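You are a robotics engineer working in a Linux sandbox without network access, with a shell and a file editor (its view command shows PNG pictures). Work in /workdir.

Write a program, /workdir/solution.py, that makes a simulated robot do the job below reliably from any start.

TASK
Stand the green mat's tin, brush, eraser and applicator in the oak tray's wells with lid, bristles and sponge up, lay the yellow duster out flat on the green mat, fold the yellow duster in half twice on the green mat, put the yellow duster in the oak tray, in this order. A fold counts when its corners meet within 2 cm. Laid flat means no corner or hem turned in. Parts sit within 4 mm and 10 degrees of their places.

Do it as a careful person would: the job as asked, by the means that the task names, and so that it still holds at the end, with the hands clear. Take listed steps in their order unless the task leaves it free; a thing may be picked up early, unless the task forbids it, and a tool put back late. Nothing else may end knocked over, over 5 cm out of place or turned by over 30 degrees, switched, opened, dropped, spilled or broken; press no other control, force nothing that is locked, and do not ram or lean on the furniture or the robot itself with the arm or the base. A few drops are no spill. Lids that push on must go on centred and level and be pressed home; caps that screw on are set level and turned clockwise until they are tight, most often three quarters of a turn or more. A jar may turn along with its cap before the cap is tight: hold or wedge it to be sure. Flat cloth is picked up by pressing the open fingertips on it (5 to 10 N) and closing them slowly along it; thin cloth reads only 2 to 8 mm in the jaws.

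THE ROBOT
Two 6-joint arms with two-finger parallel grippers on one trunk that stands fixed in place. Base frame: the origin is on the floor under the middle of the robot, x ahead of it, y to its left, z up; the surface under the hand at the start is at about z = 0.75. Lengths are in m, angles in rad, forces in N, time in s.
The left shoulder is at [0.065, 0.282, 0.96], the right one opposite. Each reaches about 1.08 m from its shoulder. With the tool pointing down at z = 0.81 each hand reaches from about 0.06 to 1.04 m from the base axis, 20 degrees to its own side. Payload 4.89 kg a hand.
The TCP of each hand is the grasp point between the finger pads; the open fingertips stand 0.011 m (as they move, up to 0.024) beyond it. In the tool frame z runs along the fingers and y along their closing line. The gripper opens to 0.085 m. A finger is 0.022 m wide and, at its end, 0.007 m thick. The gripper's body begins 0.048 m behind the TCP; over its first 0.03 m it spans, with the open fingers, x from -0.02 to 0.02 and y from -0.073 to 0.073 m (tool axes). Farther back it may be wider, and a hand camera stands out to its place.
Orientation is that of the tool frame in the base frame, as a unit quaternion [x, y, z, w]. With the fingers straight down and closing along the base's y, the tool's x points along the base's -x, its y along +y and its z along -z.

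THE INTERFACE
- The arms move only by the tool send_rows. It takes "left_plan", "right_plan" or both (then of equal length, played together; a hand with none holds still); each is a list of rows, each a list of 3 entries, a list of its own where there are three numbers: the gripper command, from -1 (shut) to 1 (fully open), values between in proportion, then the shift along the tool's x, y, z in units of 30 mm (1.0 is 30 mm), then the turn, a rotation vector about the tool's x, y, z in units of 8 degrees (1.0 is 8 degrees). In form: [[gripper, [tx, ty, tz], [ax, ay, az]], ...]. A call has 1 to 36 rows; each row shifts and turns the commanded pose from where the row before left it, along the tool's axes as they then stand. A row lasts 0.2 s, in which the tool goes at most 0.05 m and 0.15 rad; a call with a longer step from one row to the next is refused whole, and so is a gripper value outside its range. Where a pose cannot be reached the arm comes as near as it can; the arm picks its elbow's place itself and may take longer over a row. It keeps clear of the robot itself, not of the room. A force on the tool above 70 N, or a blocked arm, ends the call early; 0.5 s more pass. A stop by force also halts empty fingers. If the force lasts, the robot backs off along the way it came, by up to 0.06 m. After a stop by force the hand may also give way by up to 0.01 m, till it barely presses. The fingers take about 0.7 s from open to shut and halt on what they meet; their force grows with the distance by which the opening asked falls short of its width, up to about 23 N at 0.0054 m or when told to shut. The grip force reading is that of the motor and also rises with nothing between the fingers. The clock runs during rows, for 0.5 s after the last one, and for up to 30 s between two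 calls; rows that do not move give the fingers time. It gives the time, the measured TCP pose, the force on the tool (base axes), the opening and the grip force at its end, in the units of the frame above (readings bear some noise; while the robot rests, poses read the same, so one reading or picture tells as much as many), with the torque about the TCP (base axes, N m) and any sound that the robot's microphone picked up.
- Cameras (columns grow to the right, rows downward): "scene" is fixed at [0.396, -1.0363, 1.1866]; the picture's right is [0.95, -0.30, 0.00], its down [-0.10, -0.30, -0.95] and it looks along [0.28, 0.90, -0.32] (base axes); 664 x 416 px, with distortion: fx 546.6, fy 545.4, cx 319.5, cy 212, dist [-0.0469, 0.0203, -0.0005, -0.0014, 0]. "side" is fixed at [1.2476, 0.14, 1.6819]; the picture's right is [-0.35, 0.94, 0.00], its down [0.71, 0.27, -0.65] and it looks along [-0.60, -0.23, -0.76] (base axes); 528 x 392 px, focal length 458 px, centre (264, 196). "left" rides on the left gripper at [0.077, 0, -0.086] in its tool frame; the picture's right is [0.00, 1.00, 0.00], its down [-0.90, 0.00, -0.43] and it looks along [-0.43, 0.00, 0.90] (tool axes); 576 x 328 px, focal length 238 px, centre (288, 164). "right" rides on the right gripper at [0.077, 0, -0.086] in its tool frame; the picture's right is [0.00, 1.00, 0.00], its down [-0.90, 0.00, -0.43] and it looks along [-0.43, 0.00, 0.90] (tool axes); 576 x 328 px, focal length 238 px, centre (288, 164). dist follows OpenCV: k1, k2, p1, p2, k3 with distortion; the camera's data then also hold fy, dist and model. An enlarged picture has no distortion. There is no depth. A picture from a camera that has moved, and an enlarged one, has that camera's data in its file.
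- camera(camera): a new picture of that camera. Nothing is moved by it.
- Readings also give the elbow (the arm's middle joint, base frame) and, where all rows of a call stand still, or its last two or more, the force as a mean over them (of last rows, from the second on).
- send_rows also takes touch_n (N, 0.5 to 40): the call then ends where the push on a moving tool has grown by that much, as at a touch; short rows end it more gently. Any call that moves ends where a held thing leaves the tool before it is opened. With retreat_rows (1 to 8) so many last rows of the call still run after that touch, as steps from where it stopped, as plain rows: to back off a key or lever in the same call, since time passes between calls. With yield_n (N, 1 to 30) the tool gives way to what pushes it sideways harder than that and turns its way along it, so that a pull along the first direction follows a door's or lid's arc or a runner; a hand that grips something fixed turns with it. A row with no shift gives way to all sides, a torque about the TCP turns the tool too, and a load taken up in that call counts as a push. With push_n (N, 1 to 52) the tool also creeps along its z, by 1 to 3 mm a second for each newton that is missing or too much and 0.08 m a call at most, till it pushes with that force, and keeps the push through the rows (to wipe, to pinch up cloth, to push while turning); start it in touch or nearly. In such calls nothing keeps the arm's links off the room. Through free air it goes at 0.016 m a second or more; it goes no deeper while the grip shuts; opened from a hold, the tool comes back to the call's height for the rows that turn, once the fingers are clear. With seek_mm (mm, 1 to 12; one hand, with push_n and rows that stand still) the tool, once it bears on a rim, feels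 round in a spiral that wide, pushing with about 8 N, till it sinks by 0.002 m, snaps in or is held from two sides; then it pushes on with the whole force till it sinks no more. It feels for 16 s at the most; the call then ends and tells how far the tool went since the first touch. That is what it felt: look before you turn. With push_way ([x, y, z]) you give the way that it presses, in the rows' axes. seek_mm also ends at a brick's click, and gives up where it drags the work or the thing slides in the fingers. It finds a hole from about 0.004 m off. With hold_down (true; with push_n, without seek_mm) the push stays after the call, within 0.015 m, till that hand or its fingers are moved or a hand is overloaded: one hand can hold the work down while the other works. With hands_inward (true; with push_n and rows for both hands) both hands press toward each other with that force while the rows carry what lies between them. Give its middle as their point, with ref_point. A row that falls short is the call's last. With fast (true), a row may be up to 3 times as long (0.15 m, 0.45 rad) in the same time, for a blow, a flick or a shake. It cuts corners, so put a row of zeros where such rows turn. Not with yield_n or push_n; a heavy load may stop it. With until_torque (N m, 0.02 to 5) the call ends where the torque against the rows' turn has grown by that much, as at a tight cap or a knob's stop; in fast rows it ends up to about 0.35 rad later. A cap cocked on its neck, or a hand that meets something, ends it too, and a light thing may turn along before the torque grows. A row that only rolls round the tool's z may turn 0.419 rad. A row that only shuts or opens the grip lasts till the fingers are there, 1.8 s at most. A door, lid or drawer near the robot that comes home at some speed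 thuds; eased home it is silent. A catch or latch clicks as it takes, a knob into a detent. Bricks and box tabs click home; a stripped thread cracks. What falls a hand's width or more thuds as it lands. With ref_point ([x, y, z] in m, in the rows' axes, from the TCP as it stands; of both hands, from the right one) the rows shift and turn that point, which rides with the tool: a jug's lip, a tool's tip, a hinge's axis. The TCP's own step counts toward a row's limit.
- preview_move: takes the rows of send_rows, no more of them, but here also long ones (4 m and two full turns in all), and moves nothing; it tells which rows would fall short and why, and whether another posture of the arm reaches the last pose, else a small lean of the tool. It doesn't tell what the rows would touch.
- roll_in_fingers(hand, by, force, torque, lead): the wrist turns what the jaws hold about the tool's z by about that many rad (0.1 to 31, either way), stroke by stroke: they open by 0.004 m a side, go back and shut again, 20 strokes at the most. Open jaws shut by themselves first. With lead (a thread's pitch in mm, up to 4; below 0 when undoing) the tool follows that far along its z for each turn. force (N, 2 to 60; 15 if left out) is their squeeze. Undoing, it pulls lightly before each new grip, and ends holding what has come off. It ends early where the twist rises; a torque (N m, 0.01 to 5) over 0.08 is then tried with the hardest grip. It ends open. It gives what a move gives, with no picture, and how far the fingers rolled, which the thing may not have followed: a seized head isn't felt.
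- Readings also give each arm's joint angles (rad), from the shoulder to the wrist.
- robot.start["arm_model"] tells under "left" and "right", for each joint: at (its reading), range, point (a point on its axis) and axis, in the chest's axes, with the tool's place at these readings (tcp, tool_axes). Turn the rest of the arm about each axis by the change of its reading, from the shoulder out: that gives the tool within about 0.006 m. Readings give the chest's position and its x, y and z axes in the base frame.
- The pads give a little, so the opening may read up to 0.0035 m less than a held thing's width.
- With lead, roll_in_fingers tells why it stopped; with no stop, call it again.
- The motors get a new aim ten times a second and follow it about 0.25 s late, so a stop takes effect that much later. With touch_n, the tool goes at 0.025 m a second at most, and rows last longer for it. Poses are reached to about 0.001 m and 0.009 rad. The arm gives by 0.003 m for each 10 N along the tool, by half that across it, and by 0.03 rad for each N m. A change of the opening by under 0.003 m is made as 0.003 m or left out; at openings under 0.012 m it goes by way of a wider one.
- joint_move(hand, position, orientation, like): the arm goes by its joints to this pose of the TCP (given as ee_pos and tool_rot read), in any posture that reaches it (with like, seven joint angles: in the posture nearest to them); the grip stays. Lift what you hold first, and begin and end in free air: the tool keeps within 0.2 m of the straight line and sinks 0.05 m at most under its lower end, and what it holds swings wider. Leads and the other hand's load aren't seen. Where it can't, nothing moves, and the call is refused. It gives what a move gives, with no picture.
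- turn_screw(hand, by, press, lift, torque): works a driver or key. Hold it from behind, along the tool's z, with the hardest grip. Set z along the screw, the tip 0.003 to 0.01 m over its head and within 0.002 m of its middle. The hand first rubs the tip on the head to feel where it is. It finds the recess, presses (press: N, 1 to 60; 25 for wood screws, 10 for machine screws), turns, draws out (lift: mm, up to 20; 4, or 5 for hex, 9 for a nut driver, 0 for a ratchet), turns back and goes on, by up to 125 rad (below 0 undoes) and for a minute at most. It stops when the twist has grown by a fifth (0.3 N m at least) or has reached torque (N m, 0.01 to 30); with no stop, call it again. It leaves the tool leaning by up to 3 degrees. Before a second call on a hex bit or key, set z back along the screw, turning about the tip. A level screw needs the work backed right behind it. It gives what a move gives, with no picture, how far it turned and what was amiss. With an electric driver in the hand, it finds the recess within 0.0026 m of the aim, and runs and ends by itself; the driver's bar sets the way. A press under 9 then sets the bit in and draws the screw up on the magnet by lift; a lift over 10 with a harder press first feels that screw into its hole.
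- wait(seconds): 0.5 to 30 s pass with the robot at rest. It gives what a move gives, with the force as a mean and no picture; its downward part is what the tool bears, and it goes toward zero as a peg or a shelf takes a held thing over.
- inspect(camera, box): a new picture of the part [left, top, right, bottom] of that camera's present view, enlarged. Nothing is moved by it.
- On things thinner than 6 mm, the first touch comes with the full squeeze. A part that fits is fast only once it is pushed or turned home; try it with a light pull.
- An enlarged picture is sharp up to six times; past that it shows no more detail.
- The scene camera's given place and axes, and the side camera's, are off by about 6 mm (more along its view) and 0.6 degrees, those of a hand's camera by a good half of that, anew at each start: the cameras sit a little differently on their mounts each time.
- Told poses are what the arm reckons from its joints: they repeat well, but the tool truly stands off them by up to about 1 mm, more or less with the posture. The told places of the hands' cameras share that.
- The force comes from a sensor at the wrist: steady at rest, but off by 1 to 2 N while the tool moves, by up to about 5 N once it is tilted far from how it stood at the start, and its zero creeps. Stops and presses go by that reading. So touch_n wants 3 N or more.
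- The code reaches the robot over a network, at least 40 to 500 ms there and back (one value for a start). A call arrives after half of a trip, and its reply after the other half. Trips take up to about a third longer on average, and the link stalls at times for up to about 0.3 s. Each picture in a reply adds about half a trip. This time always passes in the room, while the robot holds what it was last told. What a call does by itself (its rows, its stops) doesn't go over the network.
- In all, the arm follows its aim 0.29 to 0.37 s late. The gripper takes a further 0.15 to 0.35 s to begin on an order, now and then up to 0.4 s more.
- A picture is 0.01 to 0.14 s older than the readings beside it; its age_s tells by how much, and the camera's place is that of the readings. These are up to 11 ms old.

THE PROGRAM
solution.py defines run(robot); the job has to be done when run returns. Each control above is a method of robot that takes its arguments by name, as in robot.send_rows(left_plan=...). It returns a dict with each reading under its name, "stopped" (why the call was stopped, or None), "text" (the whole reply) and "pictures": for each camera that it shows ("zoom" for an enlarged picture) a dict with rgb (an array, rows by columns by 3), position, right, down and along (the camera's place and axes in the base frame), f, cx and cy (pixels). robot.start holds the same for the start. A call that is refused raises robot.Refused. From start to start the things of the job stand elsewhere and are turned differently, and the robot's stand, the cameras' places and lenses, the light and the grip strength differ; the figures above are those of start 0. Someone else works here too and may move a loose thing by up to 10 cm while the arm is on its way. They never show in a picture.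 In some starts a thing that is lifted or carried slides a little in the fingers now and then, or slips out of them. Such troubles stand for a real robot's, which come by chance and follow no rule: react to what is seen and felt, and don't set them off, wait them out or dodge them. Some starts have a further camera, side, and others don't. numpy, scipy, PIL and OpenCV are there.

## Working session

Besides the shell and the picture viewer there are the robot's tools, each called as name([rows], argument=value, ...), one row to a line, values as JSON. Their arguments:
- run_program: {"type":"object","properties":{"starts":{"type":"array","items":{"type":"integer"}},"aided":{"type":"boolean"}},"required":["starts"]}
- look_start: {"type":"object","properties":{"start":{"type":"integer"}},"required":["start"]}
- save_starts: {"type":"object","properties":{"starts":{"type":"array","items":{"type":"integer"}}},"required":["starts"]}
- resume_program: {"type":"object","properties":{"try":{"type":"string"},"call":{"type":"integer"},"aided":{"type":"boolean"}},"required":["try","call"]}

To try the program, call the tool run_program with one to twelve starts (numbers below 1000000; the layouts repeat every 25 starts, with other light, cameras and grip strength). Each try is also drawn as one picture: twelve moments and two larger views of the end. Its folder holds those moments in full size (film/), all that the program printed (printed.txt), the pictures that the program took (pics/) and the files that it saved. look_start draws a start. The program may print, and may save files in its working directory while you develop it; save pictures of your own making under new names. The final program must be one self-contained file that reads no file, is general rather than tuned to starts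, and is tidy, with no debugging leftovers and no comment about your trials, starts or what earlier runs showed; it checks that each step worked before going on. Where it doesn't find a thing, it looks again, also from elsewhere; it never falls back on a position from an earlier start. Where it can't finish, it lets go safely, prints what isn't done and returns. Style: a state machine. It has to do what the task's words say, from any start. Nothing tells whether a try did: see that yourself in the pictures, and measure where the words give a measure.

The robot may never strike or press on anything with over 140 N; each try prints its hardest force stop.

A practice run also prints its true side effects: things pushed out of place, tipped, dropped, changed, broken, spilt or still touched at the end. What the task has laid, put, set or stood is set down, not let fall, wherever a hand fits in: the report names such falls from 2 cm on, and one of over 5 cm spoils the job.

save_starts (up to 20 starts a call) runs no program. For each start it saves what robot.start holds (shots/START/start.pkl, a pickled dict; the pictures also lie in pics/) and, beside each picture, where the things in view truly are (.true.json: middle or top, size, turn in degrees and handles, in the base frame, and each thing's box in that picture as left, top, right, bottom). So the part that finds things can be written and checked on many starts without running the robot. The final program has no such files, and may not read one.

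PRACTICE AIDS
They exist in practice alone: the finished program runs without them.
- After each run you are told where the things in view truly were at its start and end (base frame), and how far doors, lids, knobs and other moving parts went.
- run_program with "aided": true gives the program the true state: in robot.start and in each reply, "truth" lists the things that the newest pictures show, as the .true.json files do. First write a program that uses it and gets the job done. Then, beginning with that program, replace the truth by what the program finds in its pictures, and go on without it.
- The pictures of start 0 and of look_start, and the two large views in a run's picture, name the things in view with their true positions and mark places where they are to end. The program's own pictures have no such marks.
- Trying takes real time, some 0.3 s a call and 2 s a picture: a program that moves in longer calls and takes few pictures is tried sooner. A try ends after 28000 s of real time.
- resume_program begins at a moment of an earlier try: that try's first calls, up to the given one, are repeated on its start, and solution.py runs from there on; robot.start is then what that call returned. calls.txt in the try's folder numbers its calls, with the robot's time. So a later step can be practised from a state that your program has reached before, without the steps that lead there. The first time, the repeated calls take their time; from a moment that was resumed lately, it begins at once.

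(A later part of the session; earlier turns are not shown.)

```bash
cd /workdir/dev; cat p7_cloth.py p6_outline.py
```

```text
from p6_outline import *  # build: drop


# ---------------------------------------------------------------- holding the duster

HANG_Z = 1.29               # of the fingertips that hold it by one corner
INSET = 0.013               # of a pinch from the side hem
# Pinches at a corner, from the neatest to the surest: how far along the hem, how far inside it, and how wide.
PINCHES = ((INSET, 0.015, 0.036), (0.016, 0.030, 0.044), (0.035, 0.036, 0.054))
BITE = 0.038                # of a pinch from the fold that it takes up
SPARE = 0.011               # by which the top layer is drawn back first, since such a pinch takes more of that one


def tipped(hand, tip, yaw, leans, gap=0.0):
    """The pose with the fingertips at `tip` for the first of `leans` in reach, and that lean's rank from 0 to 1."""
    for k, lean in enumerate(leans):
        rot = tool(yaw, lean)
        p = tip - fingertip(gap) * rot[:, 2]
        if posture(hand, p, rot)[0] <= MAX_SPAN:
            return (p, rot), k / len(leans)
    return (p, rot), 1.0


def leant(hand, tip, yaw, lean):
    """As `tipped`, for one lean, to which as much of an outward lean is added as it takes to reach."""
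    return tipped(hand, tip, yaw, [lean + t * outward(hand, tip) for t in np.arange(0.0, 1.3, 0.02)])


def squarely(hand, tip, yaw):
    """As `leant` for an upright tool, but turned so that, however it leans, its pads still stand along `yaw`."""
    (_, rot), _ = leant(hand, tip, yaw, np.zeros(2))
    return leant(hand, tip, yaw - wrap(heading(-rot[:, 0]) - yaw), np.zeros(2))


def laying_leans(hand, tip, way, least):
    """Leans from `least` along `way` on, first further that way and then round toward the arm's reach."""
    swing = wrap(heading(outward(hand, tip)) - heading(way))
    most = max(least, 1.0 * math.cos(swing))
    first = [size * way for size in np.arange(least, most, 0.03)]
    return first + [(1 - t) * most * way + t * 1.25 * outward(hand, tip) for t in np.linspace(0, 1, 30)]


def pinch_pose(hand, xy, yaw, z, gap, tilt=(0.0, 0.0)):
    """The pose with both fingertips on the level z, leant about their closing line only; also gives the lean."""
    way = along(yaw) * np.sign(along(yaw) @ outward(hand, xy))
    for lean in np.arange(0.0, 0.9, 0.03):
        rot = tool(yaw, lean * way + tilt)
        p = at(xy + way * min(0.008, 0.08 * lean), z + 0.011 * math.sin(lean)) - fingertip(gap) * rot[:, 2]
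        if posture(hand, p + 0.02 * UP, rot)[0] <= MAX_SPAN:
            break
    return (p, rot), lean


class Pair:
    """Both hands on one line of the cloth: their distance from its middle and their yaws from its heading."""

    def __init__(self, half, twists):
        self.half, self.twists = half, twists

    def poses(self, x, y, z, angle, lean):
        """Both hands' poses, with the line's middle at x, y, z and the tips leant along `angle`, and their strain.

        Where that is out of reach, both hands stay back together.
        """
        way = along(angle)
        for back in np.arange(0.0, 0.1, 0.005):
            poses, strains = {}, []
            for hand in HANDS:
                tip = at((x - back, y) + SIDE[hand] * self.half * across(way), z)
                leans = laying_leans(hand, tip, way if lean >= 0 else -way, abs(lean))
                poses[hand], strain = tipped(hand, tip, angle + self.twists[hand], leans)
                strains.append(strain)
            if max(strains) < 1:
                break
        return poses, max(strains) + 5 * back


class Hands:
    """The ways in which the fingers take, move and leave the cloth."""

    def __init__(self, rig, eyes, kit):
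        self.rig, self.eyes, self.kit = rig, eyes, kit

    def holds(self, hand):
        return self.rig.asked[hand] == 0 and self.rig.gap(hand) > 0.0008

    def holding(self, *hands):
        if not all(self.holds(hand) for hand in hands):
            raise Setback("the duster is not in the fingers")

    def tips(self, hand):
        p, rot = self.rig.pose(hand)
        return p + rot[:, 2] * fingertip(0.0)

    def move(self, ways, step=0.03):
        stopped = self.rig.play(self.rig.route(ways, step))
        if stopped:
            raise Setback(f"a hand was stopped: {stopped}")

    def shift(self, hands, *shifts, step=0.02):
        self.move({h: [shifted(h, self.rig.aim[h], shift) for shift in shifts] for h in hands}, step)

    def lift(self, hands, height):
        """Raises hands from the cloth; a jolt as they come free does not stop them for good."""
        path = self.rig.route({h: [shifted(h, self.rig.aim[h], height * UP)] * 3 for h in hands}, 0.012)
        if self.rig.play(path):
            self.rig.play({h: poses[-1:] * 3 for h, poses in path.items()})

    def touch_down(self, poses, gaps):
        """Brings open fingertips from above to their poses."""
        above = {h: (p + 0.04 * UP, rot) for h, (p, rot) in poses.items()}
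        if not any(self.holds(hand) for hand in HANDS):
            self.eyes.travel(above, max(gaps.values()))
        self.rig.play(self.rig.route({h: [pose] * 3 for h, pose in above.items()}), {h: [gap] for h, gap in gaps.items()})
        self.move({h: [pose] for h, pose in poses.items()}, 0.012)

    def pinch(self, tries, yaws):
        """Presses the fingertips on the cloth, shuts them along it and lifts a little to try the hold.

        Each hand goes through its `tries`, a place and an opening each, until it has a hold.
        """
        rig = self.rig
        for k in range(max(map(len, tries.values()))):
            grips = {h: tries[h][k] for h in tries if k < len(tries[h]) and not self.holds(h)}
            if not grips:
                break
            self.touch_down({h: pinch_pose(h, xy, yaws[h], self.kit.level(xy) + 0.002, gap)[0] for h, (xy, gap) in grips.items()},
                            {h: gap for h, (_, gap) in grips.items()})
            rig.play({h: [rig.aim[h]] * 6 for h in grips},
                     {h: np.array([3, 3, 3, 2, 1, 0]) * gap / 3 for h, (_, gap) in grips.items()}, push_n=7)
            first = [(h, gap, round(pinch_pose(h, xy, yaws[h], MAT_Z, gap)[1], 2), rig.gap(h)) for h, (xy, gap) in grips.items()]  # dbg
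            self.lift(grips, 0.035)
            note("pinched", k, first, [rig.gap(h) for h in grips])  # dbg
        self.holding(*tries)

    def press(self, hand, force, pull=(0.0, 0.0), twist=0.0):
        """Presses the fingertips down where they are, and then draws them by `pull` and turns them by `twist`."""
        rig = self.rig
        rig.play({hand: [rig.aim[hand]] * 4}, push_n=force)
        if any(pull) or twist:
            p, rot = rig.aim[hand]
            count = math.ceil(max(5, np.linalg.norm(pull) / 0.004, abs(twist) / 0.04))
            shares = np.minimum(1.0, np.arange(1, count + 2) / count)
            rig.play({hand: [(p + at(pull, 0) * share, turn(UP * twist * share) @ rot) for share in shares]}, push_n=force)

    def pinch_fold(self, hand, fold, way, yaw, spare):
        """Pins all layers down with one finger, `way` from their fold, and rolls the fold up to it with the other."""
        rig, gap, tilt = self.rig, BITE + 0.008, 0.01
        start = fold + way * (BITE - spare - gap / 2)
        self.touch_down({hand: pinch_pose(hand, start, yaw, MAT_Z + 0.005, gap, way * tilt)[0]}, {hand: gap})
        self.press(hand, 3, way * spare)
        self.press(hand, 7)
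        p, rot = rig.aim[hand]
        gaps = [*np.repeat(np.linspace(gap, 0.012, 9)[1:], 3), *[0.0] * 5]
        rig.play({hand: [(p + at(way, -tilt) * (gap - g) / 2 - 0.0021 * UP - rot[:, 2] * (fingertip(g) - fingertip(gap)), rot)
                         for g in gaps]}, {hand: gaps})
        self.shift([hand], *[0.004 * UP] * 3, 0.015 * UP, step=0.005)
        note("fold pinched", hand, rig.gap(hand), self.tips(hand))  # dbg
        self.holding(hand)

    def stroke(self, hand, yaw, way, pull=(0.0, 0.0)):
        """Lowers the shut fingers along a way of x, y and height, presses on the cloth, and draws them by `pull`."""
        poses = [pinch_pose(hand, point[:2], yaw, self.kit.level(way[-1][:2]) + point[2], 0.0)[0] for point in way]
        self.eyes.travel({hand: poses[0]}, 0.0)
        self.move({hand: poses[1:]}, 0.006)
        self.press(hand, 3, pull)
        self.lift([hand], 0.04)

    def sweep(self, pair, keys, step):
        """Moves a pair of hands through keys of x, y, z, heading and lean."""
        keys, dense = np.array(keys, float), []
        for a, b in zip(keys, keys[1:]):
            count = math.ceil(max(apart(a[:3], b[:3]) + pair.half * abs(b[3] - a[3]), 1e-6) / step)
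            dense += [pair.poses(*(a + (b - a) * k / count))[0] for k in range(1, count + 1)]
        self.move({hand: [poses[hand] for poses in dense] for hand in HANDS}, 0.045)
        self.holding(*HANDS)

    def stretch(self, pair, half, key, step):
        """Widens a pair of hands to `half`, or until the cloth between them is taut."""
        pair.half = half
        if self.rig.play(self.rig.route({hand: [pose] for hand, pose in pair.poses(*key)[0].items()}, step), touch_n=4):
            pair.half = min(half, apart(self.tips("left"), self.tips("right")) / 2)
        note("stretch", half, pair.half)  # dbg

    def slide_out(self, ways):
        """Opens fingers that lean along each hand's way and draws them back from the cloth."""
        aim = self.rig.aim
        self.rig.fingers(ways, [0.02])
        self.move({h: [shifted(h, aim[h], at(-back * way, rise)) for back, rise in ((0.04, 0.016), (0.045, 0.07))]
                   for h, way in ways.items()}, 0.02)

    def hand_over(self, giver):
        """Leaves the hanging cloth to the other hand, and draws the giver's fingers out of it along their length."""
        rig, taker = self.rig, OTHER[giver]
        away, yaw = np.array([-0.14, 0.26 * SIDE[giver]]), heading(-rig.aim[giver][1][:, 0])
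        rig.fingers([giver], [OPEN])
        rig.go(giver, leant(giver, self.tips(taker) + at(away, 0.24), yaw, -0.6 * unit(away))[0], step=0.02)
        if not self.holds(taker):
            self.set_down(giver)
        self.holding(taker)

    def set_down(self, hand):
        """Lays whatever hangs from a hand on the mat, and lets go of it."""
        rig, mat = self.rig, self.kit.mat
        self.eyes.travel({hand: rig.aim[hand]})
        top = at(self.tips(hand), max(1.18, self.tips(hand)[2]))
        far, near = (SHOULDER[hand][:2] + capped(mat.out(xy) - SHOULDER[hand][:2], 0.99) for xy in ((-0.02, -0.1), (-0.17, -0.05)))
        poses = [leant(hand, tip, heading(outward(hand, mat.centre)), np.zeros(2))[0]
                 for tip in (top, at(far, 1.18), at(far, 1.05), at(near, MAT_Z + 0.02))]
        if rig.go(hand, *poses, step=0.025):
            rig.go(hand, poses[-1], step=0.025)
        rig.fingers([hand], [0.06])
        self.lift([hand], 0.08)

    def reach_under(self, point, azimuth, back, dip=0.445):
        """The pose of a hand that comes from aside, its camera below it, `back` short of the point."""
        rot = tool(azimuth, along(azimuth) * (math.pi / 2 - dip))
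        return point - at(along(azimuth), 0) * back, rot

    def take_lowest(self, holder, spot):
        """Hangs the cloth over a spot and takes its lowest tip with the other hand; gives the length between."""
        rig, taker = self.rig, OTHER[holder]
        azimuth = heading(outward(taker, spot)) - SIDE[taker] * 0.7
        yaw, top = azimuth + math.pi, at(spot, HANG_Z)
        hang = tipped(holder, top, yaw, [t * outward(holder, spot) for t in np.arange(0, 1.4, 0.03)])[0]
        p, rot = rig.aim[holder]
        self.move({holder: [(at(p, HANG_Z), reaching(holder, at(p, HANG_Z), heading(-rot[:, 0]))), hang]})
        self.holding(holder)
        for attempt in range(4):
            tip, lines = top + at(along(yaw) * 0.05, -0.35), []
            aside = min((azimuth - 0.8, azimuth + 0.8), key=lambda a: abs(posture(taker, *self.reach_under(tip, a, 0.2))[0] - 0.5))
            first, last = (azimuth, aside) if attempt % 2 else (aside, azimuth)
            for way, back in ((first, 0.2), (last, 0.2), (last, 0.08)):
                view = self.reach_under(tip + 0.015 * UP, way, back)
                rig.go(taker, view, view, view, gap=0.07)
                line = lowest_tip(self.eyes.look(taker), tip)
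                if line is None:
                    raise Setback("the duster is not seen to hang from the hand")
                lines.append(line)
                tip = meeting(lines) if len(lines) > 1 else line[1]
                note("tip", tip, self.rig.pose(taker)[0])  # dbg
            truth(rig, "hanging")  # dbg
            self.move({taker: [self.reach_under(tip + 0.016 * UP, last, -0.005 * (attempt > 1))] * 2}, 0.02)
            rig.fingers([taker], [0.0])
            self.holding(holder)
            if self.holds(taker):
                return apart(top, tip)
            rig.go(taker, self.reach_under(tip, last, 0.2), gap=0.07)
        raise Setback("the duster's lowest corner was missed")
from p5_kit import *  # build: drop


# ---------------------------------------------------------------- seeing the duster

HEM = 0.294
CURL = 0.004                # by which a corner that curls up may be farther from the others than its edges are


class Corner:
    """A convex corner of an outline, with the ways along its two edges."""

    def __init__(self, point, back, forth):
        self.point, self.back, self.forth = point, unit(back), unit(forth)
        self.angle = math.acos(np.clip(self.back @ self.forth, -1, 1))
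        self.inward = unit(self.back + self.forth)


class Hem:
    """Two corners that a hem seems to join, as the hands would share them, and how much speaks against it."""

    def __init__(self, first, second, bow):
        way = unit(second.point - first.point)
        self.inward, self.length = across(way), apart(first.point, second.point)
        self.corners = dict(zip(HANDS, sorted((first, second), key=lambda corner: corner.point @ (0.5, -1.0))))
        self.angle = heading(-across(self.corners["left"].point - self.corners["right"].point))
        self.flaw = abs(self.length - HEM) + bow + 0.03 * max(abs(corner.angle - math.pi / 2) for corner in (first, second))

    def spot(self, hand, aside, inside):
        return self.corners[hand].point - SIDE[hand] * aside * across(along(self.angle)) + inside * self.inward


class Outline:
    """The duster's outline from above, anticlockwise in steps of a millimetre."""

    def __init__(self, blob):
        self.blob, self.centre, self.area = blob, blob.centre, blob.area
        ring = blob.outline if cv2.contourArea(np.float32(blob.outline), True) > 0 else blob.outline[::-1]
        ring = ndimage.gaussian_filter1d(ring, 1.0, axis=0, mode="wrap")
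        run = np.cumsum(np.linalg.norm(ring - np.roll(ring, 1, 0), axis=1))
        self.line = np.column_stack([np.interp(np.arange(0, run[-1], 0.001), run, v, period=run[-1]) for v in ring.T])
        self.in_view = blob.chart.value(ndimage.binary_erosion(blob.chart.seen, iterations=5), self.line) > 0.5

    def corners(self, arm, widest):
        """The corners narrower than `widest` between chords of the length `arm`, by their places in the line."""
        steps = round(arm * 1000)
        back, forth = (np.roll(self.line, k, 0) - self.line for k in (steps, -steps))
        angle = (np.arctan2(*back.T[::-1]) - np.arctan2(*forth.T[::-1])) % (2 * math.pi)
        peaks = (angle == ndimage.minimum_filter1d(angle, 2 * steps, mode="wrap")) & (angle < widest) & self.in_view
        return {int(k): Corner(self.line[k], back[k], forth[k]) for k in np.flatnonzero(peaks)}

    def double_corner(self, near, angle):
        """The two outermost points, one for each layer, of the corner `near` a place that points along `angle`."""
        points = np.vstack([self.line[np.linalg.norm(self.line - near, axis=1) < 0.055], near - 0.1 * along(angle)])
        return np.array([points[(points @ along(angle + swing)).argmax()] for swing in (-0.55, 0.55)])

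    def hems(self, arm):
        corners, found = self.corners(arm, 2.3), []
        for i, first in corners.items():
            for j, second in corners.items():
                if -0.075 < apart(first.point, second.point) - HEM < 0.03:
                    between = np.roll(self.line, -i, 0)[:(j - i) % len(self.line)]
                    bow = np.abs((between - first.point) @ across(unit(second.point - first.point))).max()
                    if bow < 0.04:
                        found.append(Hem(first, second, bow))
        return found

    def box(self, angle):
        """The frame and size of the rectangle, turned by about `angle`, that the edges follow, and its corners.

        The corners are the outline's own, near right first and then anticlockwise.
        """
        frame = Frame(self.blob.frame.centre, angle + wrap(self.blob.frame.angle - angle, math.pi / 2))
        for _ in range(2):
            local = frame.into(self.line)
            scaled = local / np.abs(local).max(0)
            sides, slopes = [], []
            for axis, sign in ((0, -1), (0, 1), (1, -1), (1, 1)):
                side = local[(sign * scaled[:, axis] > 0.5) & (np.abs(scaled[:, 1 - axis]) < 0.8)]
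                slope, level = np.polyfit(side[:, 1 - axis], side[:, axis], 1) if len(side) > 5 else (0.0, 0.0)
                sides.append(level)
                slopes.append(slope if axis else -slope)
            sides = np.reshape(sides, (2, 2))
            frame = Frame(frame.out(sides.mean(1)), frame.angle + np.mean(slopes))
        local = frame.into(self.line)
        corners = np.array([local[(local @ way).argmax()] for way in ((-1, -1), (1, -1), (1, 1), (-1, 1))])
        return frame, sides[:, 1] - sides[:, 0] + self.blob.chart.cell, corners


def shear(corners):
    """How far to the left of the near hem the far one lies, for corners as `Outline.box` orders them."""
    return (corners[1:3].mean(0) - corners[::3].mean(0)) @ unit(corners[2:].mean(0) - corners[:2].mean(0))


def spot_duster(pictures, tray, centre, half, z, cell=0.001):
    """The largest yellow patch round `centre`, with its pale sheen, if it is large enough for the duster."""
    chart = Chart(pictures, centre, half, z, cell)
    near = cv2.dilate(cv2.morphologyEx(np.uint8(chart.yellow), cv2.MORPH_OPEN, chart.disc(0.002)), chart.disc(0.012)) > 0
    sheen = near & chart.seen & (chart.warm > 0.03) & (chart.cool < -0.25) & (TRAY.beyond(tray.into(chart.xy)) > 0.02)
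    blobs = chart.blobs(chart.yellow | sheen, close=0.002)
    return blobs[0] if blobs and blobs[0].area > 0.007 else None


def lowest_tip(picture, near):
    """The sight line to the lowest point of the cloth that hangs about the point `near`, or None."""
    warm, cool, light = tints(picture.rgb)
    yellow = is_yellow(warm, cool)
    backlit = (cool < -0.15) & (warm > -0.05) & (warm < -0.3 * cool) & (light > 170)
    count, labels = cv2.connectedComponents(np.uint8((yellow | backlit) & (picture.free > 0)))
    rays = picture.rays(np.moveaxis(np.indices(labels.shape)[::-1], 0, -1) + 0.5)
    facing = at(unit((near - picture.position)[:2]), 0)
    points = picture.position + rays * ((near - picture.position) @ facing / (rays @ facing))[..., None]
    within = (np.linalg.norm(points[..., :2] - near[:2], axis=-1) < 0.18) & (points[..., 2] > picture.position[2] - 0.05)
    sizes = np.bincount(labels[within & yellow], minlength=count)[1:]
    if count < 2 or sizes.max() < 60:
        return None
    cloth = within & np.isin(labels, 1 + np.flatnonzero(sizes > 0.2 * sizes.max()))
    bottom = cloth & (points[..., 2] < points[cloth][:, 2].min() + 0.002)
    return picture.position, points[bottom][points[bottom][:, 2].argmin()]


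def meeting(lines):
    """The point nearest to sight lines, each given by its camera and a point on it; near views count more."""
    weights = [(np.eye(3) - np.outer(unit(q - p), unit(q - p))) / apart(p, q) ** 2 for p, q in lines]
    return np.linalg.solve(sum(weights), sum(w @ p for w, (p, _) in zip(weights, lines)))


def top_edge(picture, corner, inward, aside):
    """How far `inward` of a stack's corner the edge of its top layer runs; zero if it hides those below.

    Such an edge shows as a sharp step from the shade on the layer below up to the light on the layer itself.
    """
    depths, runs = np.arange(0.0, 0.06, 0.0003), np.arange(-0.017, 0.017, 0.001)[:, None]
    slopes, steps = np.linspace(-0.4, 0.4, 33), []
    for slope in slopes:
        rgb, seen = picture.sample(corner + (depths + slope * runs)[..., None] * at(inward, 0) + (0.029 + runs)[..., None] * at(aside, 0))
        cloth = ndimage.minimum_filter1d(seen & is_yellow(*tints(rgb)[:2]), 17, axis=1)
        sharp, soft = (ndimage.gaussian_filter1d(np.log(rgb[..., 1] + 8), width, axis=1, order=1) for width in (1.7, 5.0))
        steps.append(np.percentile((sharp - soft) * cloth, 35, axis=0))
    best = np.max(steps, 0)
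    edges = np.flatnonzero((best == ndimage.maximum_filter1d(best, 9)) & (best > 0.0042))
    note("steps", [(round(depths[k] * 1000), round(float(best[k]) * 1e4)) for k in np.flatnonzero((best == ndimage.maximum_filter1d(best, 9)) & (best > 0.003))])  # dbg
    if not edges.size:
        return 0.0
    return max(0.0, depths[edges[-1]] - 0.025 * slopes[np.argmax(steps, 0)[edges[-1]]])


class Stack:
    """The duster folded twice, its loose corners at the near right of its frame, and a close picture of these."""

    def __init__(self, outline, frame, size, picture):
        self.frame, self.size = frame, size
        local = frame.into(outline.line) + size / 2
        near = local[(local < 0.045).all(1)]
        self.corner = frame.out(near.min(0) - size / 2)
        top = at(self.corner, outline.blob.chart.z + 0.007)
        chart = Chart([picture], frame.out(0.02 - size / 2), 0.06, top[2], 0.0004)
        tips = [corner.point for corner in Outline(chart.blobs(chart.yellow)[0]).corners(0.003, 2.35).values()
                if (frame.into(corner.point) + size / 2).max() < 0.045]
        notch, overhang = np.linalg.norm(near - near.min(0), axis=1).min(), 2 * (size.max() - HEM / 2 - 0.003)
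        # How far the top layer's corner stays short of the others, and how far all four are apart at most.
        self.short = np.array([top_edge(picture, top, *axes) for axes in (frame.axes, frame.axes[::-1])])
        self.spread = max(np.linalg.norm(self.short) + CURL, 1.5 * notch, overhang,
                          *(apart(a, b) for a in tips for b in tips))
        note("loose", self.short * 1000, notch * 1000, size * 1000, self.spread * 1000)  # dbg
```

```bash
cd /workdir/runs; ls -d 091*; for s in 219 220 222; do echo == $s; grep -v -E "tip |hem |steps|TRUTH (hanging|stretched|hang) " 091_start$s/notes.txt | sed -n '/STATE spread/,$p' | grep -E "STATE|box|lay |SETBACK|length|TRUTH box" | cut -c1-230; done
```

```text
091_start105
091_start107
091_start108
091_start112
091_start115
091_start118
091_start216
091_start219
091_start220
091_start222
091_start226
091_start227
== 219
190 t=331 STATE spread
213 t=383 length 0.2743
229 t=415 length 0.3331
245 t=447 length 0.339
253 t=467 STATE lay_out
259 t=478 box [0.7138 -0.301] -19.69 [149.3 152.2] corners [[34.62 50.8] [56.99 59.24] [82.84 71.33] [60.03 83.38]] fill 2.046
260 t=478    TRUTH box [[874 -215 761] [642 -106 763] [913 -215 760] [795 -471 767]] open 0.53 top 0.791 d01 12 23 30 02 13 [256 292 282 268 39 396]
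260 t=478 lay False [-0.1046 -0.135] 25 0.2933
272 t=512 STATE lay_out
275 t=517 box [0.7307 -0.2888] 32.18 [245.5 249.2] corners [[10.3 2.194] [-1.47 -8.538] [-11.85 -13.98] [-55.35 7.369]] fill 1.012
276 t=517    TRUTH box [[761 -196 761] [591 -268 668] [711 -455 761] [896 -324 759]] open 0.73 top 0.782 d01 12 23 30 02 13 [207 241 227 186 264 323]
276 t=517 lay False [-0.1046 -0.135] 25 0.2261
289 t=557 STATE lay_out
292 t=562 box [0.74 -0.2568] 23.14 [284.2 270.9] corners [[2.663 0.291] [3.015 -6.442] [-5.399 0.1164] [-58.12 7.607]] fill 1.009
293 t=562    TRUTH box [[581 -174 695] [811 -80 767] [925 -320 760] [664 -436 776]] open 0.9 top 0.785 d01 12 23 30 02 13 [259 266 286 287 379 385]
293 t=562 lay False [-0.1046 -0.135] 25 0.2647
306 t=598 STATE lay_out
309 t=603 box [0.7541 -0.2775] 21.36 [290.4 293.1] corners [[-4.38 3.688] [-2.197 -5.026] [-4.503 4.802] [-33.12 -6.545]] fill 0.9985
310 t=603    TRUTH box [[830 -84 760] [586 -199 711] [681 -465 777] [940 -357 760]] open 0.97 top 0.777 d01 12 23 30 02 13 [274 290 281 294 409 391]
310 t=603 lay True [-0.053 -0.1] 0 0.2929
322 t=640 STATE lay_out
325 t=646 box [0.8022 -0.2369] -0.1515 [285.5 299.2] corners [[-0.8114 0.324] [-2.323 -1.544] [-2.323 -2.129] [-1.589 1.314]] fill 1
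326 t=646    TRUTH box [[669 -88 772] [943 -90 760] [944 -386 760] [665 -385 773]] open 0.96 top 0.774 d01 12 23 30 02 13 [274 296 279 297 406 406]
326 t=646 STATE smooth
342 t=676 box [0.7846 -0.253] -1.32 [286.0 297.7] corners [[5.665 3.813] [-0.4219 -3.189] [-4.601 0.09497] [-0.691 -5.718]] fill 1.002
343 t=676    TRUTH box [[652 -109 773] [927 -107 761] [924 -403 760] [637 -400 773]] open 0.96 top 0.774 d01 12 23 30 02 13 [275 296 287 291 401 412]
343 t=676 lay True [-0.053 -0.1] 0 0.2814
356 t=712 STATE lay_out
359 t=718 box [0.8016 -0.2487] -1.823 [297.0 285.5] corners [[-4.988 -1.774] [-3.658 2.37] [-16.69 4.081] [-2.672 -1.49]] fill 0.9965
360 t=718    TRUTH box [[657 -115 760] [658 -382 776] [940 -397 768] [932 -119 759]] open 0.96 top 0.776 d01 12 23 30 02 13 [267 283 278 275 400 380]
360 t=718 STATE smooth
378 t=758 box [0.8011 -0.2482] -1.911 [298.2 286.3] corners [[1.931 -1.284] [-3.644 2.104] [-18.59 5.441] [-2.663 -2.771]] fill 0.9982
379 t=758    TRUTH box [[657 -116 760] [649 -383 772] [940 -397 768] [933 -118 760]] open 0.96 top 0.774 d01 12 23 30 02 13 [267 291 279 276 399 389]
379 t=758 lay False [-0.1046 -0.135] 25 0.2778
392 t=798 STATE lay_out
395 t=804 box [0.7406 -0.2774] 28.06 [284.4 288.3] corners [[6.115 -12.04] [-1.635 -4.103] [-3.181 5.186] [-61.25 1.883]] fill 1.008
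396 t=804    TRUTH box [[570 -221 695] [792 -79 760] [932 -335 760] [680 -448 771]] open 0.96 top 0.778 d01 12 23 30 02 13 [271 292 276 263 385 386]
396 t=804 lay True [-0.053 -0.1] 0 0.2894
409 t=842 STATE lay_out
412 t=847 box [0.7983 -0.2403] -0.2721 [287.5 298.5] corners [[-4.055 0.7769] [-4.042 -15.94] [-2.312 -6.086] [-5.017 0.9238]] fill 0.9947
413 t=847    TRUTH box [[941 -97 760] [666 -92 773] [664 -389 773] [926 -367 760]] open 0.95 top 0.774 d01 12 23 30 02 13 [275 297 263 270 403 379]
413 t=847 STATE smooth
434 t=888 box [0.7981 -0.2432] 0.03041 [291.7 299.6] corners [[2.88 -0.7173] [-4.613 -16.59] [-4.181 -5.193] [0.2911 1.146]] fill 0.9978
435 t=888    TRUTH box [[941 -99 760] [654 -95 771] [651 -391 770] [929 -369 760]] open 0.99 top 0.773 d01 12 23 30 02 13 [287 296 279 270 412 388]
435 t=888 lay True [-0.053 -0.1] 0 0.2879
448 t=928 STATE lay_out
451 t=933 box [0.8034 -0.2368] -2.9 [296.6 290.1] corners [[-6.591 7.462] [-16.59 1.706] [-4.027 3.109] [2.995 -6.58]] fill 0.9986
452 t=933    TRUTH box [[659 -380 777] [657 -91 760] [955 -95 760] [921 -375 770]] open 0.96 top 0.777 d01 12 23 30 02 13 [290 298 282 262 411 388]
452 t=933 STATE smooth
473 t=973 box [0.8028 -0.2373] -2.91 [297.2 291.3] corners [[-2.202 7.624] [-16.8 1.672] [-3.656 2.362] [3.386 -6.666]] fill 1.001
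474 t=973    TRUTH box [[649 -383 763] [657 -90 760] [955 -95 760] [926 -378 769]] open 0.97 top 0.769 d01 12 23 30 02 13 [293 298 285 277 420 394]
474 t=973 STATE spread
== 220
178 t=300 STATE spread
212 t=358 length 0.3002
228 t=390 length 0.253
244 t=422 length 0.3059
260 t=453 length 0.2835
276 t=489 length 0.3121
292 t=520 length 0.2891
308 t=556 length 0.3429
316 t=575 STATE lay_out
322 t=586 box [0.658 -0.392] -24.27 [139.9 143.9] corners [[39.09 47.58] [82.14 52.39] [80.35 97.68] [58.18 65.04]] fill 2.436
323 t=586    TRUTH box [[826 -338 760] [600 -218 778] [866 -300 760] [745 -571 760]] open 0.56 top 0.79 d01 12 23 30 02 13 [257 279 297 247 55 382]
323 t=586 lay False [-0.07465 -0.135] 25 0.2803
340 t=638 STATE lay_out
343 t=644 box [0.6529 -0.4346] 53.96 [155.2 237.5] corners [[17.22 -29.64] [62.18 49.55] [-0.7261 7.565] [-66.53 18.42]] fill 1.067
344 t=644    TRUTH box [[648 -545 775] [600 -299 765] [686 -554 772] [871 -420 765]] open 0.45 top 0.788 d01 12 23 30 02 13 [251 269 229 256 39 297]
344 t=644 lay False [-0.07465 -0.135] 25 0.2985
356 t=683 STATE lay_out
359 t=689 box [0.6718 -0.3686] 35.85 [165.3 207.4] corners [[35.87 36.65] [-8.95 -42.69] [-2.573 -65.93] [-2.859 37.41]] fill 1.036
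360 t=689    TRUTH box [[766 -329 760] [511 -297 730] [756 -384 764] [691 -544 775]] open 0.41 top 0.789 d01 12 23 30 02 13 [259 262 173 228 56 309]
360 t=689 STATE spread
400 t=755 length 0.367
408 t=774 STATE lay_out
414 t=784 box [0.6929 -0.4178] -27.4 [216.2 109.0] corners [[19.46 -8.343] [31.92 59.93] [-11.83 83.26] [48.41 63.11]] fill 1.693
415 t=784    TRUTH box [[815 -347 760] [606 -242 760] [793 -370 760] [751 -582 760]] open 0.46 top 0.789 d01 12 23 30 02 13 [234 227 216 244 32 370]
415 t=784 lay False [-0.07465 -0.135] 25 0.2548
428 t=824 STATE lay_out
431 t=830 box [0.723 -0.3915] 20.64 [265.0 262.3] corners [[-13.19 17.13] [-13.17 6.15] [-3.673 -3.27] [-0.5516 -3.89]] fill 1.004
432 t=830    TRUTH box [[675 -553 788] [569 -316 774] [799 -226 760] [876 -480 776]] open 0.8 top 0.788 d01 12 23 30 02 13 [260 247 266 214 351 348]
432 t=830 lay False [-0.07465 -0.135] 25 0.2571
445 t=867 STATE lay_out
448 t=873 box [0.73 -0.3704] 23.57 [289.8 277.6] corners [[-3.598 1.58] [-13.06 -0.8348] [-5.683 -0.9338] [-2.325 -7.45]] fill 0.9939
449 t=873    TRUTH box [[896 -455 760] [803 -187 760] [542 -305 750] [657 -554 770]] open 0.91 top 0.776 d01 12 23 30 02 13 [284 287 275 259 385 395]
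449 t=873 lay False [-0.07465 -0.135] 25 0.276
462 t=912 STATE lay_out
465 t=918 box [0.7086 -0.3746] 18.19 [272.1 261.8] corners [[5.661 30.9] [-13.62 -0.1937] [5.032 -1.215] [-3.077 -6.962]] fill 1.029
466 t=918    TRUTH box [[628 -570 773] [531 -305 737] [803 -206 760] [858 -468 760]] open 0.84 top 0.785 d01 12 23 30 02 13 [284 290 268 252 404 366]
466 t=918 lay False [-0.07465 -0.135] 25 0.2623
479 t=958 STATE lay_out
482 t=964 box [0.7299 -0.3863] 18.95 [267.2 270.5] corners [[16.73 -8.734] [-4.708 7.045] [-2.118 -2.726] [0.001356 -6.566]] fill 1.001
483 t=964    TRUTH box [[894 -479 760] [812 -218 761] [579 -298 759] [628 -549 774]] open 0.83 top 0.787 d01 12 23 30 02 13 [274 246 256 275 363 379]
483 t=964 lay False [-0.07465 -0.135] 25 0.274
496 t=1004 STATE lay_out
== 222
152 t=249 STATE spread
175 t=294 length 0.3359
183 t=313 STATE lay_out
186 t=320 box [0.7139 -0.305] -20.51 [142.5 148.8] corners [[23.4 46.8] [62.81 38.67] [87.95 82.94] [59.73 86.81]] fill 2.277
187 t=320    TRUTH box [[921 -214 760] [648 -108 760] [877 -239 760] [804 -456 767]] open 0.55 top 0.791 d01 12 23 30 02 13 [293 264 229 269 51 381]
187 t=320 lay False [-0.1046 -0.135] 25 0.2917
199 t=358 STATE lay_out
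202 t=364 box [0.7338 -0.2757] 31.75 [247.3 282.5] corners [[19.36 -6.055] [-1.341 2.122] [-5.38 12.06] [-55.58 -0.4039]] fill 1.019
203 t=364    TRUTH box [[709 -457 760] [594 -194 732] [754 -82 760] [913 -334 768]] open 0.82 top 0.774 d01 12 23 30 02 13 [288 197 298 238 378 350]
203 t=364 lay False [-0.1046 -0.135] 25 0.2885
220 t=411 STATE lay_out
232 t=424 box [0.6578 -0.286] 42.1 [119.5 260.5] corners [[64.63 7.078] [88.37 -9.907] [49.09 32.3] [-58.21 -20.04]] fill 1.735
233 t=424    TRUTH box [[659 -466 782] [681 -204 759] [621 -85 756] [848 -275 771]] open 0.63 top 0.782 d01 12 23 30 02 13 [264 133 296 269 384 182]
233 t=424 STATE spread
270 t=482 length 0.342
278 t=503 STATE lay_out
281 t=511 box [0.8095 -0.2637] 13 [162.5 238.1] corners [[-17.01 54.87] [-29.41 60.06] [5.911 -44.02] [40.04 78.39]] fill 1.037
282 t=511    TRUTH box [[792 -442 760] [894 -192 760] [647 -98 760] [860 -223 761]] open 0.46 top 0.786 d01 12 23 30 02 13 [270 264 247 229 373 46]
282 t=511 lay False [-0.1046 -0.135] 25 0.2602
295 t=551 STATE lay_out
298 t=556 box [0.744 -0.3041] 23.12 [268.8 287.9] corners [[-7.189 -14] [-8.146 -1.966] [-1.451 2] [-20.46 -17.97]] fill 0.9964
299 t=556    TRUTH box [[918 -384 763] [679 -450 792] [573 -240 707] [811 -119 764]] open 0.89 top 0.792 d01 12 23 30 02 13 [250 250 273 286 378 357]
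299 t=556 lay True [-0.053 -0.1] 0 0.2886
312 t=593 STATE lay_out
315 t=599 box [0.7923 -0.2351] -0.1194 [292.4 296.9] corners [[-6.605 2.368] [-3.113 -8.035] [-0.7247 -0.9654] [-8.903 -2.2]] fill 0.9941
316 t=599    TRUTH box [[657 -385 775] [937 -378 760] [940 -88 760] [661 -91 773]] open 0.96 top 0.775 d01 12 23 30 02 13 [280 290 279 294 411 398]
316 t=599 lay True [-0.053 -0.1] 0 0.2835
329 t=638 STATE lay_out
332 t=643 box [0.7962 -0.2276] 0.7279 [289.4 294.4] corners [[1.326 3.725] [-7.764 -5.11] [-1.019 -1.885] [-0.7544 -5.006]] fill 0.9985
333 t=643    TRUTH box [[940 -81 761] [931 -364 778] [660 -379 778] [654 -90 773]] open 0.96 top 0.778 d01 12 23 30 02 13 [284 271 289 286 409 390]
333 t=643 lay True [-0.053 -0.1] 0 0.2869
350 t=686 SETBACK a hand was stopped: stopped in row 8 (left hand): the held thing left the tool; the commanded pose is now the measured one
358 t=707 STATE lay_out
361 t=712 box [0.7645 -0.2449] -38.42 [201.1 104.2] corners [[18.02 5.109] [-0.2822 -15.79] [15.65 11.25] [28.23 -36.46]] fill 1.022
362 t=712    TRUTH box [[658 -180 760] [769 -229 760] [821 -337 762] [750 -241 777]] open 0.24 top 0.813 d01 12 23 30 02 13 [121 120 120 112 226 28]
362 t=712 STATE spread
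382 t=750 length 0.2572
398 t=783 length 0.3372
406 t=802 STATE lay_out
409 t=809 box [0.801 -0.2579] 22.47 [167.3 248.8] corners [[9.799 60.24] [-41.13 -38.2] [-12.6 -59.97] [6.117 76.87]] fill 1.042
410 t=809    TRUTH box [[816 -461 765] [868 -253 760] [641 -108 772] [877 -218 775]] open 0.5 top 0.788 d01 12 23 30 02 13 [214 270 260 251 394 39]
410 t=809 lay False [-0.1046 -0.135] 25 0.2874
423 t=844 STATE lay_out
426 t=849 box [0.7179 -0.3822] -29.3 [263.2 154.7] corners [[10.9 -69.14] [41.99 -34.4] [24.94 -10.44] [52.78 -14.51]] fill 0.9779
427 t=849    TRUTH box [[893 -428 766] [688 -445 770] [568 -229 688] [687 -422 778]] open 0.47 top 0.779 d01 12 23 30 02 13 [206 260 244 206 389 24]
427 t=849 STATE spread
447 t=886 length 0.3847
455 t=905 STATE lay_out
461 t=915 box [0.7884 -0.2794] 14.43 [153.3 255.2] corners [[-26.63 50.37] [-69.55 49.4] [-0.02765 -71.76] [22 78.89]] fill 1.008
462 t=915    TRUTH box [[806 -446 792] [853 -240 759] [644 -105 768] [857 -239 777]] open 0.45 top 0.792 d01 12 23 30 02 13 [214 249 252 214 378 18]
462 t=915 lay False [-0.1046 -0.135] 25 0.2767
475 t=955 STATE lay_out
478 t=960 box [0.7404 -0.3133] 19.91 [245.2 286.9] corners [[-18.17 -8.801] [-3.722 2.577] [-4.843 -12.97] [-0.9875 -3.531]] fill 0.9906
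479 t=960    TRUTH box [[904 -412 760] [804 -152 759] [560 -215 722] [695 -433 776]] open 0.8 top 0.776 d01 12 23 30 02 13 [279 255 262 211 398 302]
479 t=960 lay False [-0.1046 -0.135] 25 0.2765
492 t=1003 STATE lay_out
```

```bash
cd /workdir/runs; for s in 216 226; do echo == $s; sed -n '/STATE check_fold/,/did not arrive/p' 091_start$s/notes.txt | cut -c1-250; ls 091_start$s/pics | wc -l; done; cat /workdir/dev/pic.py /workdir/dev/mont.py /workdir/dev/pb.py
```

```text
== 216
274 t=592 STATE check_fold
277 t=598 box [0.6222 -0.2985] 4.19 [151.2 153.2] corners [[-1.849 -3.85] [-3.081 -0.8287] [-3.155 -2.591] [-0.3924 -0.3852]] fill 0.999
278 t=598    TRUTH box [[554 -375 761] [555 -372 766] [564 -375 764] [555 -368 759]] open 0.27 top 0.772 d01 12 23 30 02 13 [6 10 12 7 10 8]
281 t=603 steps [[10 319]]
281 t=603 steps []
281 t=603 loose [10.82 0] 3.818 [151.2 153.2] 14.82
282 t=603    TRUTH loose [[554 -375 761] [555 -372 766] [564 -375 764] [555 -368 759]] open 0.27 top 0.772 d01 12 23 30 02 13 [6 10 12 7 10 8]
287 t=615 STATE check_fold
290 t=619 box [0.622 -0.2981] 4.309 [151.0 153.1] corners [[-1.032 -4.388] [-3.085 -0.5759] [-2.652 -2.831] [-0.004841 -0.6692]] fill 0.9996
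291 t=619    TRUTH box [[554 -375 761] [556 -373 766] [563 -376 765] [555 -368 759]] open 0.27 top 0.771 d01 12 23 30 02 13 [6 8 13 7 10 9]
294 t=623 steps [[10 325]]
294 t=623 steps []
294 t=623 loose [9.6 0] 3.784 [151.0 153.1] 13.6
295 t=623    TRUTH loose [[554 -375 761] [556 -373 766] [563 -376 765] [555 -368 759]] open 0.27 top 0.771 d01 12 23 30 02 13 [6 8 13 7 10 9]
301 t=639 STATE check_fold
304 t=644 box [0.6215 -0.2981] 3.905 [151.1 153.5] corners [[-1.956 -2.574] [-2.977 0.3638] [-3.382 -2.256] [0.5178 -1.31]] fill 1
305 t=644    TRUTH box [[553 -375 761] [554 -373 766] [556 -375 766] [555 -368 759]] open 0.27 top 0.773 d01 12 23 30 02 13 [5 3 10 8 6 9]
308 t=648 steps []
308 t=648 steps []
308 t=648 loose [0 0] 2.932 [151.1 153.5] 7.027
309 t=648    TRUTH loose [[553 -375 761] [554 -373 766] [556 -375 766] [555 -368 759]] open 0.27 top 0.773 d01 12 23 30 02 13 [5 3 10 8 6 9]
309 t=648 STATE put_away
312 t=655 tray left [812.2 -23.5] 0.001249 0.4024
321 t=680 fold pinched right 0.0029 [0.6587 -0.2961 0.7707]
321 t=680 sled right -1.571 0.04615 [0.03724 -0.0005292]
322 t=680    TRUTH pinched [[545 -373 760] [544 -372 765] [550 -376 765] [554 -368 759]] open 0.23 top 0.795 d01 12 23 30 02 13 [5 7 11 10 8 12]
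325 t=694    TRUTH in [[936 -84 767] [935 -83 772] [945 -65 770] [931 -82 766]] open 0.24 top 0.805 d01 12 23 30 02 13 [5 21 22 5 21 7]
327 t=698 STATE check_tray
330 t=705 box [0.8604 -0.01624] 94.66 [151.3 154.7] corners [[-0.4874 -6.862] [-1.27 -3.842] [-1.623 -0.7962] [-4.379 0.9406]] fill 0.9963
331 t=705    TRUTH box [[936 -84 767] [935 -83 772] [945 -65 770] [930 -82 766]] open 0.27 top 0.783 d01 12 23 30 02 13 [5 21 23 6 21 8]
335 t=718 steps [[16 89]]
335 t=718 steps []
335 t=718 loose [18.38 0] 11.68 [151.3 154.7] 22.38
336 t=718    TRUTH loose [[936 -84 767] [935 -83 772] [945 -65 770] [930 -82 766]] open 0.27 top 0.783 d01 12 23 30 02 13 [5 21 23 6 21 8]
336 t=718 SETBACK the duster did not arrive folded in the tray
252
== 226
288 t=547 STATE check_fold
291 t=552 box [0.7579 -0.1369] -2.318 [150.8 149.9] corners [[-1.282 -4.578] [-2.45 -0.09249] [-2.288 -1.058] [-1.234 -0.4698]] fill 0.9998
292 t=552    TRUTH box [[685 -206 760] [682 -203 766] [688 -204 767] [681 -201 760]] open 0.26 top 0.774 d01 12 23 30 02 13 [7 6 10 6 8 6]
295 t=556 steps [[9 397]]
295 t=556 steps [[6 160]]
295 t=556 loose [8.075 4.425] 4.087 [150.8 149.9] 13.21
296 t=556    TRUTH loose [[685 -206 760] [682 -203 766] [688 -204 767] [681 -201 760]] open 0.26 top 0.774 d01 12 23 30 02 13 [7 6 10 6 8 6]
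301 t=565 STATE check_fold
304 t=568 box [0.7576 -0.1369] -2.34 [150.8 149.8] corners [[-1.173 -4.913] [-2.565 -0.08388] [-2.758 -0.2871] [-1.303 -0.8259]] fill 1
305 t=568    TRUTH box [[685 -206 760] [682 -203 766] [688 -204 766] [681 -201 760]] open 0.26 top 0.774 d01 12 23 30 02 13 [7 6 10 6 7 6]
308 t=572 steps [[9 395]]
308 t=572 steps [[6 177]]
308 t=572 loose [8.075 3.825] 3.946 [150.8 149.8] 12.94
309 t=572    TRUTH loose [[685 -206 760] [682 -203 766] [688 -204 766] [681 -201 760]] open 0.26 top 0.774 d01 12 23 30 02 13 [7 6 10 6 7 6]
315 t=585 STATE check_fold
318 t=590 box [0.7578 -0.1368] -2.337 [150.9 149.9] corners [[-0.8594 -4.941] [-3.846 1.253] [-3.043 0.2292] [-1.141 -0.7762]] fill 0.9999
319 t=590    TRUTH box [[685 -206 760] [682 -203 766] [683 -203 767] [681 -201 760]] open 0.26 top 0.773 d01 12 23 30 02 13 [7 1 8 6 8 6]
322 t=593 steps [[4 69]]
322 t=593 steps [[6 166]]
322 t=593 loose [3.275 4.75] 3.879 [150.9 149.9] 9.77
323 t=593    TRUTH loose [[685 -206 760] [682 -203 766] [683 -203 767] [681 -201 760]] open 0.26 top 0.773 d01 12 23 30 02 13 [7 1 8 6 8 6]
323 t=593 STATE put_away
326 t=598 tray left [912.6 126.0] -0.0002437 0.3512
335 t=622 fold pinched left 0.0036 [0.7945 -0.1489 0.7743]
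335 t=622 sled left -1.571 0.7796 [0.03716 -0.01066]
336 t=622    TRUTH pinched [[680 -206 760] [675 -203 766] [678 -206 767] [679 -201 759]] open 0.22 top 0.801 d01 12 23 30 02 13 [8 4 9 5 7 8]
339 t=634    TRUTH in [[1007 47 766] [1005 45 774] [1030 66 768] [1005 45 766]] open 0.24 top 0.817 d01 12 23 30 02 13 [8 33 33 3 30 8]
341 t=638 STATE check_tray
344 t=644 box [0.9519 0.1299] 82.95 [149.4 158.9] corners [[3.18 -15.2] [5.607 -13.42] [-0.1366 -5.56] [-0.5898 0.8459]] fill 0.9999
345 t=644    TRUTH box [[1006 47 766] [1005 45 774] [1030 66 767] [1005 45 766]] open 0.27 top 0.782 d01 12 23 30 02 13 [8 33 33 2 31 8]
349 t=655 steps [[22 35]]
349 t=655 steps []
349 t=655 loose [0 0] 20.83 [149.4 158.9] 31.25
350 t=655    TRUTH loose [[1006 47 766] [1005 45 774] [1030 66 767] [1005 45 766]] open 0.27 top 0.782 d01 12 23 30 02 13 [8 33 33 2 31 8]
357 t=671 STATE check_tray
360 t=678 box [0.9592 0.1255] 88.39 [149.7 158.3] corners [[3.397 -15.65] [4.387 -12.2] [-0.7886 -4.31] [-5.106 3.541]] fill 0.9996
361 t=678    TRUTH box [[1020 48 766] [1019 46 774] [1041 68 768] [1018 46 766]] open 0.27 top 0.782 d01 12 23 30 02 13 [8 32 32 3 29 8]
365 t=688 steps [[22 54]]
365 t=688 steps []
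365 t=688 loose [24.38 0] 21.58 [149.7 158.3] 32.37
366 t=688    TRUTH loose [[1020 48 766] [1019 46 774] [1041 68 768] [1018 46 766]] open 0.27 top 0.782 d01 12 23 30 02 13 [8 32 32 3 29 8]
366 t=688 SETBACK the duster did not arrive folded in the tray
274
"""python3 dev/pic.py RUN CALL... -> paths of the pictures taken at those calls"""
import sys,glob,re
run=sys.argv[1]
fs=[f for f in sorted(glob.glob(f'/workdir/runs/{run}/pics/*.png'),key=lambda f:int(f.split('/')[-1].split('_')[0])) if '/000_' not in f]
calls=[int(l.split()[0]) for l in open(f'/workdir/runs/{run}/log.txt') if l.split()[1] in('camera','inspect')]
fs=fs[-len(calls):]
for c in sys.argv[2:]:
    k=max(i for i,n in enumerate(calls) if n<=int(c)); print(fs[k])
import sys, cv2, numpy as np, os
def mont(files,out,cols=3,w=None):
    ims=[]
    for f in files:
        im=cv2.imread(f) if isinstance(f,str) else f
        if w: im=cv2.resize(im,(w,int(im.shape[0]*w/im.shape[1])),interpolation=cv2.INTER_AREA if w<im.shape[1] else cv2.INTER_CUBIC)
        if isinstance(f,str): cv2.putText(im,os.path.basename(f)[:-4],(3,14),0,0.5,(255,0,255),1)
        ims.append(im)
    H=max(i.shape[0] for i in ims); W=max(i.shape[1] for i in ims)
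    rows=(len(ims)+cols-1)//cols
    M=np.zeros((rows*H,cols*W,3),np.uint8)
    for k,i in enumerate(ims): M[k//cols*H:k//cols*H+i.shape[0],k%cols*W:k%cols*W+i.shape[1]]=i
    cv2.imwrite(out,M)
if __name__=='__main__':
    mont(sys.argv[3:],'/tmp/m.png',int(sys.argv[1]),int(sys.argv[2]) or None)
"""pb.py COLS WIDTH RUN:tag[:from-to] ... : hand picture before each note line with the tag ('box'), or scene picture at TRUTH lines ('@hang')"""
import sys,glob,re; sys.path.insert(0,'/workdir/dev')
import cv2,numpy as np
def pics(run):
    L=[l.split() for l in open(f'/workdir/runs/{run}/log.txt') if l.split()[1] in('camera','inspect')]
    fs=sorted([f for f in glob.glob(f'/workdir/runs/{run}/pics/*.png') if '/000_' not in f],key=lambda f:int(f.split('/')[-1].split('_')[0]))
    fs=[f for f in fs]
    return L,fs
ims=[]
W=int(sys.argv[2]); C=int(sys.argv[1])
for a in sys.argv[3:]:
    p=a.split(':'); run=p[0]; lo,hi=map(int,p[2].split('-')) if len(p)>2 else (0,99999)
    L,fs=pics(run); fs=fs[-len(L):]
    for l in open(f'/workdir/runs/{run}/notes.txt'):
        w=l.split(); n=int(w[0])
        if not lo<=n<=hi: continue
        for tag in p[1].split(','):
            if tag[0]=='@' and w[2]=='TRUTH' and w[3]==tag[1:]: k=max(i for i,x in enumerate(L) if int(x[0])<=n)
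            elif w[2]==tag: k=max(i for i,x in enumerate(L) if int(x[0])<=n and 'scene' not in x[3] and 'side' not in x[3])
            else: continue
            im=cv2.imread(fs[k])
            if tag[0]=='@':
                hsv=cv2.cvtColor(im,cv2.COLOR_BGR2HSV); m=cv2.morphologyEx(cv2.inRange(hsv,(19,150,90),(30,255,255)),cv2.MORPH_OPEN,np.ones((3,3)))
                c,lab,st,cen=cv2.connectedComponentsWithStats(m)
                if c>1:
                    j=1+st[1:,4].argmax(); cx,cy=cen[j]; h=max(70,int(max(st[j,2]/1.75,st[j,3])*0.7)); w2=int(h*1.756)
                    im=cv2.getRectSubPix(im,(2*w2,2*h),(cx,cy))
            im=cv2.resize(im,(W,W*328//576),interpolation=cv2.INTER_CUBIC if im.shape[1]<W else cv2.INTER_AREA); cv2.putText(im,f'{run[9:]}:{n} {tag}',(3,16),0,0.55,(255,0,255),2); ims.append(im)
while len(ims)%C: ims.append(ims[0]*0)
cv2.imwrite('/tmp/m.png',np.vstack([np.hstack(ims[i:i+C]) for i in range(0,len(ims),C)]))
```

```bash
cd /workdir/dev; ./py pb.py 3 560 091_start216:loose,box:300-340 091_start226:loose,box:315-352
```

```text
(no output)
```

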